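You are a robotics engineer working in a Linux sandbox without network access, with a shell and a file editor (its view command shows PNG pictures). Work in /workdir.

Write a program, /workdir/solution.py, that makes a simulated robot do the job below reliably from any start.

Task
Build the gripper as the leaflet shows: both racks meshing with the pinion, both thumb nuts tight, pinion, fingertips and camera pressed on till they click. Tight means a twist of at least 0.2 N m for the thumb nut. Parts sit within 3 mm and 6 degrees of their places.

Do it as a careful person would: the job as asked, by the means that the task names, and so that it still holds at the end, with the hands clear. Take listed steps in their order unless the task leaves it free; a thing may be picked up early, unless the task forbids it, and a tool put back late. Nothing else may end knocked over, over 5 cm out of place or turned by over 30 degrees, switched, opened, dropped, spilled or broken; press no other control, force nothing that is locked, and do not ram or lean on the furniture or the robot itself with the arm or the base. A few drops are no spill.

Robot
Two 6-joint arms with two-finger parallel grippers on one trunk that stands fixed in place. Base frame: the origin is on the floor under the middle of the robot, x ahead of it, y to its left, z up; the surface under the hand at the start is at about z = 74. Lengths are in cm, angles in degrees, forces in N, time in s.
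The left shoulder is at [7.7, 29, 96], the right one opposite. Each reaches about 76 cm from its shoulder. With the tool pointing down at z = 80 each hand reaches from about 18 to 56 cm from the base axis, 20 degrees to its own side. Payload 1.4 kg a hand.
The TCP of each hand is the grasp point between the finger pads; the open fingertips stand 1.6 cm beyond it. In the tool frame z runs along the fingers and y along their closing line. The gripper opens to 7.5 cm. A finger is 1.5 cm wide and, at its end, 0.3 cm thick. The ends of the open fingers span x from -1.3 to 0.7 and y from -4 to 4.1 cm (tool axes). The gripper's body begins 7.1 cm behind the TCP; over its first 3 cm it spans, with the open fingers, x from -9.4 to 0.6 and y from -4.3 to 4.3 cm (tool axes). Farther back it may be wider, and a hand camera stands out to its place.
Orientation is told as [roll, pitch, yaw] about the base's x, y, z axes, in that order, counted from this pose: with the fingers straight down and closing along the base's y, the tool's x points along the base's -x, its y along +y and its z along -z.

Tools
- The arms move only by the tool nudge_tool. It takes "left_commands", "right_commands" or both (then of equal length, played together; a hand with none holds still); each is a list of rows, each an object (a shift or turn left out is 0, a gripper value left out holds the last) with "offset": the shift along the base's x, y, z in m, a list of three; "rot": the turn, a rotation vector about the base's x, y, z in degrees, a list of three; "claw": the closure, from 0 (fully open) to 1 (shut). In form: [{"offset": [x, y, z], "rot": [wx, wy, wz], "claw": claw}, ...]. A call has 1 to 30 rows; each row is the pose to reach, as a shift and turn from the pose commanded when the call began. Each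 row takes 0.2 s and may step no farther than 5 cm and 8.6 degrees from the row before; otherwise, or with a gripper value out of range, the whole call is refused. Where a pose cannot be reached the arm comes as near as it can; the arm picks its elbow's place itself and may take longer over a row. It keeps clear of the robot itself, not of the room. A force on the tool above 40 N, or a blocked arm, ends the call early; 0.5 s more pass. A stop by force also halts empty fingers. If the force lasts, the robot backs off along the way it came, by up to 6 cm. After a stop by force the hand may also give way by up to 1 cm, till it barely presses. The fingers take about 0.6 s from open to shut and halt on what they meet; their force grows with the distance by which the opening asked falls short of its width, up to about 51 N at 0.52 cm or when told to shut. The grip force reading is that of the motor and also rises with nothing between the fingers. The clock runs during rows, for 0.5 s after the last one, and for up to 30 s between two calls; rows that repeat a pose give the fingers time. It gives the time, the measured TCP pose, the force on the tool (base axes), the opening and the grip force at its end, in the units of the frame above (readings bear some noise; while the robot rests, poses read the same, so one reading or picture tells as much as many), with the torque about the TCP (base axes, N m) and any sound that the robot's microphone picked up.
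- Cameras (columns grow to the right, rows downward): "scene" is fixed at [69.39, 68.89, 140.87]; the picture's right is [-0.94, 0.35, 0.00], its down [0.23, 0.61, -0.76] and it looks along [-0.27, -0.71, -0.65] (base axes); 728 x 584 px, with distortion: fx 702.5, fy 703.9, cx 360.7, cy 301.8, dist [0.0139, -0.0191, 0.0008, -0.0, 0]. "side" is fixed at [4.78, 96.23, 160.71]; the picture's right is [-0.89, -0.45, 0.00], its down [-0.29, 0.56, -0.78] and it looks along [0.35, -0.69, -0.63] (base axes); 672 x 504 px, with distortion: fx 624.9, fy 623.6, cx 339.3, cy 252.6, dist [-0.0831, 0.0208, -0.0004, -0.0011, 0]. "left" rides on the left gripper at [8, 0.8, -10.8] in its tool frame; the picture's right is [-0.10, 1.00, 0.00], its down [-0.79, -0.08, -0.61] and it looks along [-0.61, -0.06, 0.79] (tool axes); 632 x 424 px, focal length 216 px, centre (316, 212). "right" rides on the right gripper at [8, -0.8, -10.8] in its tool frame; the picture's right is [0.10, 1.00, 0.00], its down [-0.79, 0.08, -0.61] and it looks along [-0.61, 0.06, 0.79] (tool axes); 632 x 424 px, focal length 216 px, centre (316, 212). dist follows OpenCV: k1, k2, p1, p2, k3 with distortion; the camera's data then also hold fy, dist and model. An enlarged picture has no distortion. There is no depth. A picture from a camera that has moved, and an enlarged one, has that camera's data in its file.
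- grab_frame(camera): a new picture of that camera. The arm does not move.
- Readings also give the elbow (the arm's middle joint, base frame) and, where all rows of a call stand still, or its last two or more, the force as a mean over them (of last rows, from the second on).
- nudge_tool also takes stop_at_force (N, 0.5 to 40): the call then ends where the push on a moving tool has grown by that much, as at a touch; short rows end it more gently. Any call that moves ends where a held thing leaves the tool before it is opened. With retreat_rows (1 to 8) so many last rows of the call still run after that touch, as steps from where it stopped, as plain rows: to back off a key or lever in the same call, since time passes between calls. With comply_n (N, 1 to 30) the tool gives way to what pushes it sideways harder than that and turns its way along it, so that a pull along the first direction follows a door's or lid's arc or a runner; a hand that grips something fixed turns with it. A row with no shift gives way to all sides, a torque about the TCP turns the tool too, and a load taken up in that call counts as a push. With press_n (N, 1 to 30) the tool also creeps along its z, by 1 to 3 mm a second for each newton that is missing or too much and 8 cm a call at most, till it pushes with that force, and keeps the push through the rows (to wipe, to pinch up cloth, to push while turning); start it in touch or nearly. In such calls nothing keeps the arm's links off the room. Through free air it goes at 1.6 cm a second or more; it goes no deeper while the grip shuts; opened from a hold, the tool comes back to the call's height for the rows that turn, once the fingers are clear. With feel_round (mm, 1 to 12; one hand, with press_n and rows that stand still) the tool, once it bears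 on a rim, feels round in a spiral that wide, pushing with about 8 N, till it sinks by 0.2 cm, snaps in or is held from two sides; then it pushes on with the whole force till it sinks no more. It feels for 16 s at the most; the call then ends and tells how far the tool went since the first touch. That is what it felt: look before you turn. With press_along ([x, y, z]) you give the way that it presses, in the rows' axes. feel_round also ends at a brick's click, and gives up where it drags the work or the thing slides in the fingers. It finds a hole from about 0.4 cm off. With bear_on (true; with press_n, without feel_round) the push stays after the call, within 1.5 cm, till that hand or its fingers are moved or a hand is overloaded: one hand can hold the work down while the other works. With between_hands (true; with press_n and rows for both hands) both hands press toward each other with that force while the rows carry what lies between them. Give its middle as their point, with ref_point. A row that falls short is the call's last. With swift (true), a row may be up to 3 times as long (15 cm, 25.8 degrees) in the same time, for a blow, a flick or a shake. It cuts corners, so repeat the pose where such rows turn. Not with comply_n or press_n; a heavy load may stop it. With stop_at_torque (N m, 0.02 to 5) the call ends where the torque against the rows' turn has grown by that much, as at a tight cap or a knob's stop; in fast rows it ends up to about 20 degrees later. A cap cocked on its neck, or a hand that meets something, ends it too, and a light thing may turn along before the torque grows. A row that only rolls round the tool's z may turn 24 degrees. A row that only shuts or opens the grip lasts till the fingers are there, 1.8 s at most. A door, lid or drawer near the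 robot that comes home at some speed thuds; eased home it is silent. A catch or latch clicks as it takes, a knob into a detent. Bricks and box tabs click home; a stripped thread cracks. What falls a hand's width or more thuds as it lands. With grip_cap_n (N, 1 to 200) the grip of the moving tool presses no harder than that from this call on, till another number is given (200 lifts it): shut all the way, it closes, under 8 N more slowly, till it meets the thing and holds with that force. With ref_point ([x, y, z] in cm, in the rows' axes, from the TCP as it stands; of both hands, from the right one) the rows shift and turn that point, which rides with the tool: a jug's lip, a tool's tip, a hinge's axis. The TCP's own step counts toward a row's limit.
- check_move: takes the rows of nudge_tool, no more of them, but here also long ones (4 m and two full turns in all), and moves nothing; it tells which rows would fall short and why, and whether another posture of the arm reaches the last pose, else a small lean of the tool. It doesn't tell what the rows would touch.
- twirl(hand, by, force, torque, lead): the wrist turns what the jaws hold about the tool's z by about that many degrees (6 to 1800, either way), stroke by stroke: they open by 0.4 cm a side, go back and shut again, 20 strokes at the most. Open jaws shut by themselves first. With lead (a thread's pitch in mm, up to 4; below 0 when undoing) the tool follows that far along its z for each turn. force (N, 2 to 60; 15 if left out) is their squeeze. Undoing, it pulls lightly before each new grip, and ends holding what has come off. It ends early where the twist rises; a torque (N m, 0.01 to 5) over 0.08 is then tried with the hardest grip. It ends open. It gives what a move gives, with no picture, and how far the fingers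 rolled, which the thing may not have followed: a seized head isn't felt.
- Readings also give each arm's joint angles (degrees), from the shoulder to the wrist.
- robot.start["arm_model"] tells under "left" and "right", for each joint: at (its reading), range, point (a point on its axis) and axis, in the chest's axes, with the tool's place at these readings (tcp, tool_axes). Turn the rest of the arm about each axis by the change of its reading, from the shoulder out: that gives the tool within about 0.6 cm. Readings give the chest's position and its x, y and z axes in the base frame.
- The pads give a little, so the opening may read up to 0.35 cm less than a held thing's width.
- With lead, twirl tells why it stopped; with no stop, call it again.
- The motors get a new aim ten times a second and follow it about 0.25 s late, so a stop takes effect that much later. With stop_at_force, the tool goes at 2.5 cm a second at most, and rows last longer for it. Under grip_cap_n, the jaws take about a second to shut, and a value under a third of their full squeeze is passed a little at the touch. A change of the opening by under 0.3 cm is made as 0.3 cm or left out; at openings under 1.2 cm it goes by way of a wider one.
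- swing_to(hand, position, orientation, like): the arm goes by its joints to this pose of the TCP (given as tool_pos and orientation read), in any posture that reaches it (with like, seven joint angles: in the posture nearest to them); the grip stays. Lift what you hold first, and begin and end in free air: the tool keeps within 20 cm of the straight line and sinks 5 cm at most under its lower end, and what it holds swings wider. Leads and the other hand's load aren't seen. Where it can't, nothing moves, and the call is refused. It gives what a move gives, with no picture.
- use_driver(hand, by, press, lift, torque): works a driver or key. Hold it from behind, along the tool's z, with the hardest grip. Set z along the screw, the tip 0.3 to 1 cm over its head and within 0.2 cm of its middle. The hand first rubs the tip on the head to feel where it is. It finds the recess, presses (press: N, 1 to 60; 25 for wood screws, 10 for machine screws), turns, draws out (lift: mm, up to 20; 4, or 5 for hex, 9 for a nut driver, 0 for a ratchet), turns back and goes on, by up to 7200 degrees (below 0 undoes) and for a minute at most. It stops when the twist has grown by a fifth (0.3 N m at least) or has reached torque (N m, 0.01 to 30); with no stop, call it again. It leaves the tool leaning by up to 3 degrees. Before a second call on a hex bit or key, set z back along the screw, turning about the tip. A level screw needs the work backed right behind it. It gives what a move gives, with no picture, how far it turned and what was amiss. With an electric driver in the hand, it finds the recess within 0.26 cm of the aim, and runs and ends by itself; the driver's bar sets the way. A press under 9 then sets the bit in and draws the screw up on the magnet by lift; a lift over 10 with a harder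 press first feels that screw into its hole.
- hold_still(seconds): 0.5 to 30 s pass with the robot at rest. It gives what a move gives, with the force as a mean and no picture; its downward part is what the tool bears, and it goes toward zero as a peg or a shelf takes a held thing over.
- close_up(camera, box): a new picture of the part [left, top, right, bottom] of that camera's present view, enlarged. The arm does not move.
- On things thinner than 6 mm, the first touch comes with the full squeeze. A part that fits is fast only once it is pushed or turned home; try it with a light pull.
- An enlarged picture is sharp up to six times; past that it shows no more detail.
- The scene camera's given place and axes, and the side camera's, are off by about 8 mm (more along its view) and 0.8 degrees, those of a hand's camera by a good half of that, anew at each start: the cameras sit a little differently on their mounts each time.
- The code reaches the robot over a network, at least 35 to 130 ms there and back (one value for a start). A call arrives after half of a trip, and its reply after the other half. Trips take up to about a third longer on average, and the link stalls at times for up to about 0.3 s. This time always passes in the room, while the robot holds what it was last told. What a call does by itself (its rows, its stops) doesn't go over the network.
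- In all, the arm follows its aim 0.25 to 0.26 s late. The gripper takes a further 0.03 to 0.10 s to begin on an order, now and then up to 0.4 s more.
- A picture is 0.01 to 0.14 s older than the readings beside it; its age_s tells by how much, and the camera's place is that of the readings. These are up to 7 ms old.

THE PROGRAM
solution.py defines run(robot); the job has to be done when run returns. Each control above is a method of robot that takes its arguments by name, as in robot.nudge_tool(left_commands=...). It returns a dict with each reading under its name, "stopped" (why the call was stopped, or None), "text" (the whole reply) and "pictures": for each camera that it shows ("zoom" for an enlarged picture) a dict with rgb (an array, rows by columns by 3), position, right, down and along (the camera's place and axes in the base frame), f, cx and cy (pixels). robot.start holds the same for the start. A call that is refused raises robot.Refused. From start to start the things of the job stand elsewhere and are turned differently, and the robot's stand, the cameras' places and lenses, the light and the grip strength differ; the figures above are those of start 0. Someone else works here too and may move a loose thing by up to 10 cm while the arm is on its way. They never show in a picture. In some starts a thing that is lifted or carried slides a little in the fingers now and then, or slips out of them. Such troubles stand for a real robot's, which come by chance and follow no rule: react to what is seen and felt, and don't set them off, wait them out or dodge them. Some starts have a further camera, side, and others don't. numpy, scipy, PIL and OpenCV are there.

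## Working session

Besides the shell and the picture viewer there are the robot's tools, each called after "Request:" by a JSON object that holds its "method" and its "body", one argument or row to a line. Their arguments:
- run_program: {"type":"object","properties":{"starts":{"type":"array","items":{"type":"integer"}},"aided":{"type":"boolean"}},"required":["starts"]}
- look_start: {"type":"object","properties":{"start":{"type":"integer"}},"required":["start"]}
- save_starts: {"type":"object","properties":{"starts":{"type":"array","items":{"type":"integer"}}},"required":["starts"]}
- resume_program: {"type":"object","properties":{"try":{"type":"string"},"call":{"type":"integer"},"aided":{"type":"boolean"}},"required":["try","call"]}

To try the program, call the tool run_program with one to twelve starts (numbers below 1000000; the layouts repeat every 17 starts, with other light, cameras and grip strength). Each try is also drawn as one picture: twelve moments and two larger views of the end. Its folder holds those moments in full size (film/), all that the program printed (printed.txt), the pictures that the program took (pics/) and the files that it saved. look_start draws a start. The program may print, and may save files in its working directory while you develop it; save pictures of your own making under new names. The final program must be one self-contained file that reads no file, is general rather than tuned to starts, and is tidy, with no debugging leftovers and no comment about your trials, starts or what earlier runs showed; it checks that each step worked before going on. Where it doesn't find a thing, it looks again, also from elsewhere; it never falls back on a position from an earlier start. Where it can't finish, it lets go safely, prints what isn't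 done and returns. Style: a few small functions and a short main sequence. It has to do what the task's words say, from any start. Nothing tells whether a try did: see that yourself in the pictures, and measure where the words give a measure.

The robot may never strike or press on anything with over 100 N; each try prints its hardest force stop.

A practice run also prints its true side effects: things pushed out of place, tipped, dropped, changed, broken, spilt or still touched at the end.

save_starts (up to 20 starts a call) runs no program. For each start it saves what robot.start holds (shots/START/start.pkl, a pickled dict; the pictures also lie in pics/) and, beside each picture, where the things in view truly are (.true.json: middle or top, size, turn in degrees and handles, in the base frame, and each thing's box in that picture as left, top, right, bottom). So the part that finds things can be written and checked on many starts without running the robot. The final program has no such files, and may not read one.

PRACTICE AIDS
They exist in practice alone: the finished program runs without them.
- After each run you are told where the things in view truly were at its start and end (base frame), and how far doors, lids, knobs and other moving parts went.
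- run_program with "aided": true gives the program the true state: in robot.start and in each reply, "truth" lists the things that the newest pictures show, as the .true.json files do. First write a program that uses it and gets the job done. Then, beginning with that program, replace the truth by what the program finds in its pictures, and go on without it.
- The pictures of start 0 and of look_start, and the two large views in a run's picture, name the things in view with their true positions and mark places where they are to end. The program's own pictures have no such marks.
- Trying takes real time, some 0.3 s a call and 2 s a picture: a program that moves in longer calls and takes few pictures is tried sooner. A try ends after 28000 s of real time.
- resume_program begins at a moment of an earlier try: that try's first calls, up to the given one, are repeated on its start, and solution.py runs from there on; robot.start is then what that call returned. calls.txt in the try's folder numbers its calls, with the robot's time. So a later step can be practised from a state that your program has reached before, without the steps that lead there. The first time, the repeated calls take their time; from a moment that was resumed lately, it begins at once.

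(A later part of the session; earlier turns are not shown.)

View /workdir/runs/039_start41/fits515.jpg

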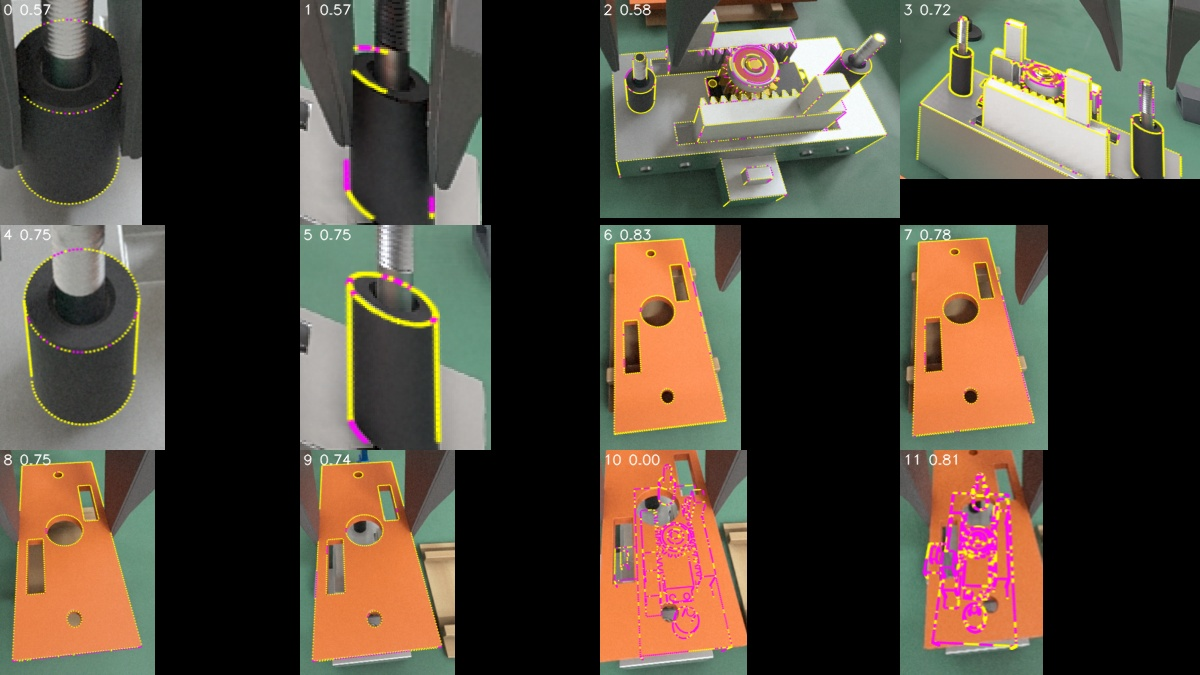

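```bash
cd /workdir && ls && wc -l src/* && cat src/a_geo.py src/b_*.py
```

```text
build.py
data
dev
leaflet.png
m.png
pics
runs
shots
solution.py
src
src_036
src_037
start0
  270 src/a_geo.py
  194 src/b_vis.py
  273 src/c_arm.py
  172 src/d_world.py
  397 src/e_find.py
  230 src/f_plan.py
  298 src/g_job.py
 1834 total
"""Builds the gripper of the leaflet from the parts that lie on the table.

The hand cameras fit edge models of the parts, first to find them, then to line the held part up
with its seat. Lengths are in cm and angles in radians; poses are 4 x 4 matrices.
"""
from collections import Counter
from contextlib import suppress
from functools import cache
from itertools import islice, product

import cv2
import numpy as np
from scipy.optimize import least_squares
from scipy.spatial import ConvexHull
from scipy.spatial.distance import cdist
from scipy.spatial.transform import Rotation

X, Y, Z = np.eye(3)
DEG = np.pi / 180
TABLE = 74.0


class Trouble(Exception):
    """A step did not work out."""


# ---------------------------------------------------------------- poses

def unit(v):
    return v / (np.linalg.norm(v, axis=-1, keepdims=True) + 1e-12)


def pose(at=(0, 0, 0), turn=(0, 0, 0)):
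    """The pose with this position and rotation vector (or rotation matrix)."""
    turn = np.asarray(turn, float)
    T = np.eye(4)
    T[:3, :3] = turn if turn.ndim == 2 else cv2.Rodrigues(turn)[0]
    T[:3, 3] = at
    return T


def spin(degrees, axis=Z):
    return pose(turn=degrees * DEG * axis)


def inv(T):
    return pose(-T[:3, :3].T @ T[:3, 3], T[:3, :3].T)


def apply(T, points):
    return points @ T[:3, :3].T + T[:3, 3]


def rotvec(R):
    return Rotation.from_matrix(R[:3, :3]).as_rotvec()


def change(A, B):
    """Shift and turn from pose A to pose B, in A's axes."""
    D = inv(A) @ B
    return np.r_[D[:3, 3], rotvec(D)]


def error(A, B):
    """Shift and turn from pose A to pose B, in the base axes."""
    return np.r_[B[:3, 3] - A[:3, 3], rotvec(B[:3, :3] @ A[:3, :3].T)]


def raised(T, height):
    return pose(height * Z) @ T


def level(T):
    """The pose turned by the least angle that brings its steepest axis upright."""
    k = np.abs(T[2, :3]).argmax()
    axis = T[:3, k] * np.sign(T[2, k])
    return pose(T[:3, 3], spin(np.arccos(min(axis[2], 1)) / DEG, unit(np.cross(axis, Z)))[:3, :3] @ T[:3, :3])


def turned(axis, angle, v):
    """Vectors v turned about one axis, each by its own angle."""
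    c, s = np.cos(angle)[..., None], np.sin(angle)[..., None]
    return v * c + np.cross(axis, v) * s + axis * (v @ axis)[..., None] * (1 - c)


def angle_about(axis, a, b):
    return np.arctan2(np.cross(a, b) @ axis, (a * b).sum(-1) - (a @ axis) * (b @ axis))


# ---------------------------------------------------------------- shapes of the parts

def rect(x0, x1, y0, y1):
    return np.array([[x0, y0], [x1, y0], [x1, y1], [x0, y1]], float)


def ring(r, n, x=0, y=0):
    a = np.arange(n) * 2 * np.pi / n
    return np.c_[x + r * np.cos(a), y + r * np.sin(a)]


class Shape:
    """A thing as convex solids and as points along its edges.

    A row of `points` holds the centre of the edge's rounding, the edge's direction, the normals of
    its two faces, the rounding's radius, and whether the edge shows only as an outline.
    """

    def __init__(self, step=0.08):
        self.step, self.points, self.solids, self.planes = step, np.zeros((0, 14)), [], []

    def edge(self, a, b, n1, n2, round_=0, outline=False):
        a, b, n1, n2 = (np.array(v, float) for v in (a, b, n1, n2))
        length = np.linalg.norm(b - a)
        spare = 0 if outline else min(round_ + 0.03, length / 4)
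        n = max(1, round((length - 2 * spare) / self.step))
        along = spare + (length - 2 * spare) * (np.arange(n)[:, None] + 0.5) / n
        centres = a + unit(b - a) * along - round_ * (n1 + n2) / (1 + n1 @ n2)
        rest = np.tile(np.r_[unit(b - a), n1, n2, round_, outline], (n, 1))
        self.points = np.vstack([self.points, np.c_[centres, rest]])
        return self

    def rim(self, corners, z, up=1, side=1, round_=0, closed=True):
        """A level polygon of edges; `up` -1 on an underside, `side` -1 round a hole."""
        for a, b in zip(corners if closed else corners[:-1], np.roll(corners, -1, 0)):
            self.edge([*a, z], [*b, z], up * Z, side * unit(np.cross([*(b - a), 0], Z)), round_)
        return self

    def circle(self, r, z, x=0, y=0, up=1, side=1, round_=0):
        n = max(16, round(2 * np.pi * r / self.step))
        out, top = np.c_[ring(1, n), np.zeros(n)], np.tile(up * Z, (n, 1))
        centres = [x, y, z] + out * r - round_ * (top + side * out)
        rows = np.c_[centres, np.cross(Z, out), top, side * out, np.full(n, round_), np.zeros(n)]
        self.points = np.vstack([self.points, rows])
        return self

    def uprights(self, corners, z0, z1, round_=0, outline=False):
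        normals = unit(np.cross(np.c_[np.roll(corners, -1, 0) - corners, np.zeros(len(corners))], Z))
        for p, n1, n2 in zip(corners, np.roll(normals, 1, 0), normals):
            self.edge([*p, z0], [*p, z1], n1, n2, round_, outline)
        return self

    def prism(self, corners, z0, z1):
        return self.hull([[*p, z] for z in (z0, z1) for p in corners])

    def box(self, x0, x1, y0, y1, z0, z1, round_=0, foot=False):
        corners = rect(x0, x1, y0, y1)
        self.rim(corners, z1, round_=round_).uprights(corners, z0, z1, round_)
        cut = 0.6 * round_ * (round_ > 0.07)
        self.hull([[x - dx * np.sign(x - corners[:, 0].mean()), y - dy * np.sign(y - corners[:, 1].mean()), z]
                   for x, y in corners for dx, dy, z in ((0, cut, z0), (cut, 0, z0), (0, cut, z1 - cut), (cut, 0, z1 - cut), (cut, cut, z1))])
        return self.rim(corners, z0, -1, round_=round_) if foot else self

    def rod(self, r, z0, z1, x=0):
        return self.uprights(rect(x - r, x + r, -r, r), z0, z1, r, True).prism(ring(r, 12, x), z0, z1)

    def hull(self, vertices):
        self.solids.append(np.array(vertices, float))
        self.planes.append(np.unique(ConvexHull(vertices).equations.round(5), axis=0))
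        self.vertices = np.vstack(self.solids)
        self.middle = (self.vertices.min(0) + self.vertices.max(0)) / 2
        self.radius = np.linalg.norm(self.vertices - self.middle, axis=1).max()
        return self

    def cloud(self):
        """Points about a centimetre apart that fill the boxes round the solids."""
        return np.vstack([list(product(*(np.linspace(a, b, int(b - a) + 2) for a, b in zip(solid.min(0), solid.max(0)))))
                          for solid in self.solids])

    def distance(self, points):
        """Roughly how far outside the shape these points lie."""
        return np.min([(points @ planes[:, :3].T + planes[:, 3]).max(-1) for planes in self.planes], 0)


def body_shape():
    s = Shape(0.12).box(-6.6, 6.6, -2.9, 2.9, 0, 3.14)
    s.rim(rect(-1.06, 3.06, -1.05, 1.05), 3.14, side=-1).rim(rect(-3.65, 4.42, -2.41, -1.34), 3.14, side=-1)
    s.rim(np.array([[3.65, 2.41], [-4.42, 2.41], [-4.42, 1.34], [3.2, 1.34]]), 3.14, side=-1, closed=False)
    for x in (-5.2, 5.2):
        s.rod(0.295, 3.14, 7.4, x).circle(0.2, 7.5, x)
    return s.box(-1.39, 1.39, -4.8, -2.8, 0, 1.72).box(-0.59, 0.59, -4.2, -3.66, 1.72, 2.82, 0.03)


def servo_shape():
    s = Shape().box(-1, 3, -1, 1, 0, 3.75, 0.06, True).box(-1.7, 3.7, -0.9, 0.9, 2.8, 3.05, 0.03, True)
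    for x, y in product((-1.4, 3.41), (-0.5, 0.5)):
        s.circle(0.205, 3.05, x, y)
    return s.rod(0.66, 3.75, 3.9).circle(0.66, 3.9).rod(0.29, 3.9, 4.33).circle(0.22, 4.4)


def pinion_shape():
    s = Shape(0.06)
    for k, side in product(range(16), (1, -1)):
        flank = np.array([[1.02, -0.158 * side, 0], [1.35, -0.054 * side, 0]])[::side]
        s.rim(apply(spin(22.5 * k), flank)[:, :2], 1.0, closed=False)
    return s.prism(ring(1.35, 16), 0, 1.0).rod(0.38, 1.0, 1.7).circle(0.285, 1.79)


def bearing_shape():
    s = Shape(0.06).rod(1.1, 0.04, 0.64).circle(1.1, 0.64).circle(1.1, 0.04, up=-1)
    return s.circle(0.922, 0.68).circle(0.568, 0.68)


def rack_shape():
    s = Shape().box(-3.2, 3.2, -0.486, 0.486, 0, 2.69, 0.04, True)
    s.box(1.22, 2.36, -0.405, 0.405, 2.6, 4.81, 0.06)
    for x, side in product(-3.007 + 0.4712 * np.arange(11), (1, -1)):
        s.rim(np.array([[x + 0.16 * side, 0.486], [x + 0.042 * side, 0.83]])[::side], 2.69, closed=False)
    return s.prism(rect(-3.15, 1.85, 0.4, 0.8), 1.83, 2.69)


def spacer_shape():
    s = Shape(0.05).rod(0.7, 0, 2.3).circle(0.7, 2.3, round_=0.03).circle(0.7, 0, up=-1, round_=0.03)
    return s.circle(0.33, 2.24, side=-1).circle(0.33, 0.06, up=-1, side=-1)


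def cover_shape():
    s = Shape(0.12).box(-6.6, 6.6, -2.9, 2.9, 0, 0.65, foot=True).circle(1.18, 0.65, side=-1)
    for k in (1, -1):
        s.circle(0.36, 0.65, k * 5.2, side=-1).rim(k * rect(-3.85, -0.55, 1.37, 2.35), 0.65, side=-1)
    return s


def nut_shape():
    s = Shape(0.06).rod(1.25, 0.49, 1.2).circle(1.25, 1.2).circle(1.25, 0.49, up=-1)
    return s.circle(1.15, 1.3).circle(0.32, 1.3, side=-1).prism(ring(0.8, 12), 0, 1.3)


def finger_shape():
    s = Shape().box(-0.95, 0.95, -0.75, 2.76, 0, 1.6, 0.02, True)
    s.rim(rect(-0.635, 0.635, -0.435, 0.435), 1.6, side=-1)
    return s.box(-0.645, 0.645, 0.99, 2.76, 1.5, 3.97, 0.06).box(-0.4, 0.4, 1.085, 2.66, 3.9, 6.0, 0.06)


def tip_shape():
    sleeve = rect(-0.745, 0.745, -1.145, 1.145)
    s = Shape(0.05).rim(sleeve, 0, -1).uprights(sleeve, 0, 2.05).prism(sleeve, 0, 2.05)
    s.rim(sleeve[:2], 2.04, closed=False).rim(sleeve[2:], 2.04, closed=False).rim(rect(-0.43, 0.43, -0.83, 0.83), 0, -1, -1)
    return s.box(-0.745, 0.745, -1.145, 1.145, 2.11, 2.5, 0.17)


def camera_shape():
    sleeve = rect(-1.105, 1.105, -0.8, 0.8)
    s = Shape(0.06).rim(sleeve, 0, -1).uprights(sleeve, 0, 1.15).prism(sleeve, 0, 1.15)
    s.rim(rect(-0.63, 0.63, -0.33, 0.33), 0, -1, -1).box(-1.1, 1.1, -0.795, 0.795, 1.15, 2.6, 0.08)
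    return s.rod(0.585, 2.6, 3.17).circle(0.585, 3.21, round_=0.04)


def jaws_shape(gap):
    """The robot's two fingers in the tool frame."""
    s = Shape(0.1)
    for k in (1, -1):
        def line(xs, thickness=(0, 0, 0)):
            return [np.array([x, k * (gap / 2 + t), z]) for x, t, z in zip(xs, thickness, (1.53, -1.19, -4.3))]
        front, back = line((0.61, 0.66, 0.66)), line((-0.59, -2.57, -4.33))
        outer = line((0.66, 0.64, 0.64), (0.26, 0.76, 2.03))
        for i in (0, 1):
            s.edge(*back[i:i + 2], -k * Y, [-0.8, 0, 0.6]).edge(*front[i:i + 2], -k * Y, X, outline=True)
            s.edge(*outer[i:i + 2], X, unit(np.array([-0.1, k, 0.4])))
            s.hull(front[i:i + 2] + outer[i:i + 2] + back[i:i + 2] + [back[i] + k * 0.25 * Y, back[i + 1] + k * 0.5 * Y])
        s.edge(front[0], back[0], -k * Y, Z).edge(front[0], outer[0], X, Z)
        s.prism(rect(-9.4, 0.7, *sorted((k * gap / 2, k * (gap / 2 + 2.6)))), -7.1, -4.3)
    return s.prism(rect(-9.4, 1.0, -6, 6), -10, -6.4)


SHAPES = dict(body=body_shape(), servo=servo_shape(), pinion=pinion_shape(), bearing=bearing_shape(),
              rack=rack_shape(), spacer=spacer_shape(), cover=cover_shape(), nut=nut_shape(),
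              finger=finger_shape(), tip=tip_shape(), camera=camera_shape())
STANDS = dict(bearing=(1.2, Shape().rod(1.7, -1.2, -0.75).rod(0.6, -0.75, 0).rod(0.35, 0, 0.5)),
              cover=(1.4, Shape().box(-5.4, 5.4, -3.6, 3.6, -1.4, -0.9).box(-4, -2.8, -3.5, 3.5, -0.9, 0)
                     .box(2.8, 4, -3.5, 3.5, -0.9, 0)))
# ---------------------------------------------------------------- fitting shapes to pictures

class Picture:
    """A camera's picture, with the camera's pose in the base frame."""

    def __init__(self, data, camera=None):
        self.rgb = data["rgb"]
        self.f, self.centre = data["f"], np.array([data["cx"], data["cy"]]) - 0.5
        self.size = np.array(self.rgb.shape[1::-1])
        axes = Rotation.from_matrix(np.array([data["right"], data["down"], data["along"]]).T)
        self.camera = pose(data["position"], axes.as_matrix()) if camera is None else camera
        self.smooth = cv2.GaussianBlur(self.rgb.astype(np.float32), (0, 0), 0.8)
        self.blockers, self.maps = [], {}

    def pixels(self, points):
        local = apply(inv(self.camera), points)
        return local[..., :2] / np.maximum(local[..., 2:], 0.1) * self.f + self.centre

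    def on_plane(self, uv, z):
        """Where the rays through these pixels meet the level plane at height z."""
        uv = np.asarray(uv, float)
        rays = np.concatenate([(uv - self.centre) / self.f, np.ones_like(uv[..., :1])], -1) @ self.camera[:3, :3].T
        return self.camera[:3, 3] + rays * (z - self.camera[2, 3]) / np.minimum(rays[..., 2:], -1e-3)

    def hides(self, points, blockers):
        """Which points lie behind one of the (shape, pose, margin) blockers."""
        hidden = np.zeros(len(points), bool)
        for shape, T, margin in blockers:
            start = apply(inv(T), points)
            ray = apply(inv(T), self.camera[:3, 3]) - start
            for planes in shape.planes:
                rate = planes[:, :3] @ ray.T
                t = (margin - planes[:, 3:] - planes[:, :3] @ start.T) / np.where(rate == 0, 1e-9, rate)
                hidden |= np.where(rate < 0, t, 0).max(0) < np.where(rate >= 0, t, 1).min(0)
        return hidden

    def edges(self, shape, T, blockers=(), every=1):
        """The shape's edge points that are in sight: in the base frame, as pixels, and their normals there."""
        E = shape.points[::every]
        centre, along, n1, n2 = E[:, :3], E[:, 3:6], E[:, 6:9], E[:, 9:12]
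        view = unit(apply(inv(T), self.camera[:3, 3]) - centre)
        front1, front2 = (n1 * view).sum(1) > 0, (n2 * view).sum(1) > 0
        grazing = unit(np.cross(along, view))
        grazing *= np.sign((grazing * (n1 + n2)).sum(1))[:, None]
        points = apply(T, centre + E[:, 12:13] * np.where((front1 ^ front2)[:, None], grazing, unit(n1 + n2)))
        uv = self.pixels(points)
        seen = ((front1 ^ front2) | (front1 & front2 & (E[:, 13] == 0))) & ((uv > 3) & (uv < self.size - 4)).all(1)
        seen[seen] = ~self.hides(points[seen], [(shape, T, -0.025), *self.blockers, *blockers])
        points, uv = points[seen], uv[seen]
        d = unit(self.pixels(points + 0.01 * along[seen] @ T[:3, :3].T) - uv)
        return points, uv, np.c_[d[:, 1], -d[:, 0]]

    def steps(self, uv, normals, reach):
        """How far along each normal the likeliest colour step lies, and how much it counts."""
        s = np.arange(-int(reach) - 3, int(reach) + 4.0)
        grid = uv[:, None] + s[:, None] * normals[:, None]
        across = np.c_[-normals[:, 1], normals[:, 0]][:, None]
        profile = sum(cv2.remap(self.smooth, (grid + k * across).astype(np.float32), None, cv2.INTER_LINEAR,
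                                borderMode=cv2.BORDER_REPLICATE) for k in (-1.5, 0, 1.5)) / 3
        slope = np.linalg.norm(profile[:, 2:] - profile[:, :-2], axis=2) / 2
        slope *= np.sqrt(130 / (profile[:, 1:-1].mean((1, 2))[:, None] + 30))
        s, a, b, c = s[2:-2], slope[:, :-2], slope[:, 1:-1], slope[:, 2:]
        merit = np.where((b >= a) & (b > c) & (b > 1.5), b / (b + 6), 0) * np.exp(-0.5 * (s / (0.6 * reach)) ** 2)
        best = np.arange(len(uv)), merit.argmax(1)
        a, b, c = a[best], b[best], c[best]
        fraction = np.clip(0.5 * (a - c) / np.minimum(a - 2 * b + c, -1e-6), -0.5, 0.5)
        return s[best[1]] + fraction, np.where(merit[best] > 0, b / (b + 6), 0)

    def group_edges(self, shapes, T, blockers, every):
        """Like `edges`, for a rigid group of (shape, pose in the group)."""
        placed = [(shape, T @ at, 0.02) for shape, at in shapes]
        found = [self.edges(shape, at, [*blockers, *placed[:i], *placed[i + 1:]], every) for i, (shape, at, _) in enumerate(placed)]
        return (np.vstack(column) for column in zip(*found))

    def misfit(self, shapes, T, blockers, reach):
        """A row for each edge point of the group: how far off it shows, its weight, and how the pose moves it."""
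        points, uv, normals = self.group_edges(shapes, T, blockers, 1 + (reach > 6))
        if not len(points):
            return np.zeros((0, 8))
        local = apply(inv(self.camera), points)
        g = normals * self.f / local[:, 2:]
        g = np.c_[g, -(g * local[:, :2]).sum(1) / local[:, 2]] @ self.camera[:3, :3].T @ T[:3, :3]
        return np.column_stack([*self.steps(uv, normals, reach), g, np.cross(apply(inv(T), points), g)])

    def evidence(self, shape, T, blockers):
        """The length of the shape's edges that the picture bears out, less that of the others."""
        points, uv, normals = self.edges(shape, T, blockers)
        if len(points) < 12:
            return 0.0
        offset, weight = self.steps(uv, normals, 2)
        reach = 2.5 * shape.step
        crowd = (1 - cdist(uv, uv) * apply(inv(self.camera), points)[:, 2] / self.f / reach).clip(0).sum(1)
        return float(((weight * (np.abs(offset) < 1.3) - 0.25) / crowd).sum() * reach)

    def edge_maps(self, scale):
        """How strongly the shrunken picture shows an edge, for each of twelve directions."""
        if scale not in self.maps:
            small = cv2.resize(self.smooth, None, fx=1 / scale, fy=1 / scale, interpolation=cv2.INTER_AREA)
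            small = cv2.GaussianBlur(small, (0, 0), 0.6)
            gain = np.sqrt(130 / (small.mean(2, keepdims=True) + 30))
            gx, gy = (cv2.Sobel(small, -1, k, 1 - k, scale=1 / 8) * gain for k in (1, 0))
            maps = []
            for c, s in ring(1, 24)[:12]:
                g = np.linalg.norm(gx * c + gy * s, axis=2) - 1.5 * np.linalg.norm(gy * c - gx * s, axis=2)
                maps.append(cv2.GaussianBlur((g.clip(0) / (g.clip(0) + 6)).astype(np.float32), (0, 0), 0.8))
            self.maps[scale] = np.array(maps)
        return self.maps[scale]

    def slide(self, shapes, T, reach, blockers=(), level_=False):
        """Shifts the group across the view (or along the table) by up to `reach` to where its edges match best."""
        points, uv, normals = self.group_edges(shapes, T, blockers, 2)
        if len(points) < 8:
            return T, 0.0
        depth = apply(inv(self.camera), points)[:, 2].mean()
        scale = int(np.clip(np.ptp(uv, axis=0).max() / 45, 2, 6))
        r = int(reach * self.f / depth / scale) + 1
        maps = np.pad(self.edge_maps(scale), ((0, 0), (r + 1, r + 1), (r + 1, r + 1)))
        k = np.round(np.arctan2(normals[:, 1], normals[:, 0]) * 12 / np.pi).astype(int) % 12
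        u, v = np.round((uv + 0.5) / scale + 0.5).astype(int).T
        match = np.lib.stride_tricks.sliding_window_view(maps, (2 * r + 1, 2 * r + 1), (1, 2))[k, v, u].mean(0)
        moved = (np.array(np.unravel_index(match.argmax(), match.shape))[::-1] - r) * scale
        middle = points.mean(0)
        if level_:
            shift = self.on_plane(self.pixels(middle) + moved, middle[2]) - middle
        else:
            shift = self.camera[:3, :2] @ moved * depth / self.f
        return pose(shift) @ T, float(match.max())

    def silhouette(self, placed, scale=1):
        """Which pixels of the shrunken picture these (shape, pose, ...) cover."""
        mask = np.zeros(self.size[::-1] // scale, np.uint8)
        for shape, T, *_ in placed:
            for solid in shape.solids:
                corners = (self.pixels(apply(T, solid)) + 0.5) / scale - 0.5
                cv2.fillConvexPoly(mask, cv2.convexHull((corners.clip(-5000, 5000) * 8).astype(np.int32)), 1, shift=3)
        return mask

    def hues(self):
        """How much green there is against red and against blue."""
        logs = np.log(cv2.GaussianBlur(self.smooth, (0, 0), 0.5 + self.f / 1000) + 4)
        return logs[..., 1] - logs[..., 0], logs[..., 1] - logs[..., 2]

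    def mat(self):
        """Which pixels show the green mat."""
        if "mat" not in self.maps:
            against_red, against_blue = self.hues()
            green = self.maps["mat"] = (against_red > 0.13) & (against_blue > 0.04)
            if green.mean() > 0.02:
                bright = self.smooth[..., 1] > 0.22 * np.median(self.smooth[green, 1])
                green &= bright & (against_red > 0.42 * np.median(against_red[green]))
        return self.maps["mat"].astype(np.uint8)

    def on_grid(self, mask, points):
        """The mask's values where these points show in it; 0 outside the picture."""
        return cv2.remap(mask.astype(np.float32), self.pixels(points).clip(-9, 9999).astype(np.float32), None, cv2.INTER_LINEAR)

    def cut_out(self, shapes, T, standing, reach):
        """Shifts the shapes along the table by up to `reach`, to where they cover best what stands out from it."""
        scale = self.size[0] // standing.shape[1]
        mask = self.silhouette([(shape, T) for shape in shapes], scale)
        band = cv2.dilate(mask, np.ones((7, 7), np.uint8)) - mask
        x, y, w, h = cv2.boundingRect(band)
        if mask.sum() < 10 or band.sum() < 10:
            return T, 0.0
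        middle = apply(T, shapes[0].middle)
        r = int(reach * self.f / apply(inv(self.camera), middle)[2] / scale) + 1
        pattern = (mask / mask.sum() - band / band.sum())[y:y + h, x:x + w].astype(np.float32)
        match = cv2.matchTemplate(np.pad(standing, r)[y:y + h + 2 * r, x:x + w + 2 * r], pattern, cv2.TM_CCORR)
        _, best, _, at = cv2.minMaxLoc(match)
        return pose(self.on_plane(self.pixels(middle) + scale * (np.array(at) - r), middle[2]) - middle) @ T, best / 2


def fit(pictures, shapes, T, spread, reach=12, blockers=(), prior=None, axes=None):
    """Refines the pose T of a group whose edges show within `reach` pixels; gives it with a score from 0 to 1.

    `spread` tells how far it may shift and turn from the prior, along the group's or the given axes.
    """
    prior = T if prior is None else prior
    frame = np.kron(np.eye(2), np.eye(3) if axes is None else axes[:3, :3].T @ T[:3, :3])
    stiffness = frame.T @ np.diag(1 / np.square(spread)) @ frame
    for reach in [r for r in (24, 16, 12, 8, 5, 3, 2, 2) if r <= reach]:
        rows = np.vstack([picture.misfit(shapes, T, blockers, reach) for picture in pictures])
        if len(rows) < 12:
            return T, 0.0
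        offset, weight, J, x = rows[:, 0], rows[:, 1], rows[:, 2:], np.zeros(6)
        for width in (reach, 0.6 * reach, 0.4 * reach):
            w = weight / (1 + ((offset - J @ x) / width) ** 2) ** 2 / (1 + 0.3 * reach) ** 2
            x = np.linalg.solve(J.T @ (J * w[:, None]) + stiffness, J.T @ (w * offset) + stiffness @ change(T, prior))
        T = T @ pose(x[:3], x[3:])
    return T, float(np.mean(weight * (np.abs(offset - J @ x) < 1.3)))


def alone(name):
    return [(SHAPES[name], np.eye(4))]
```

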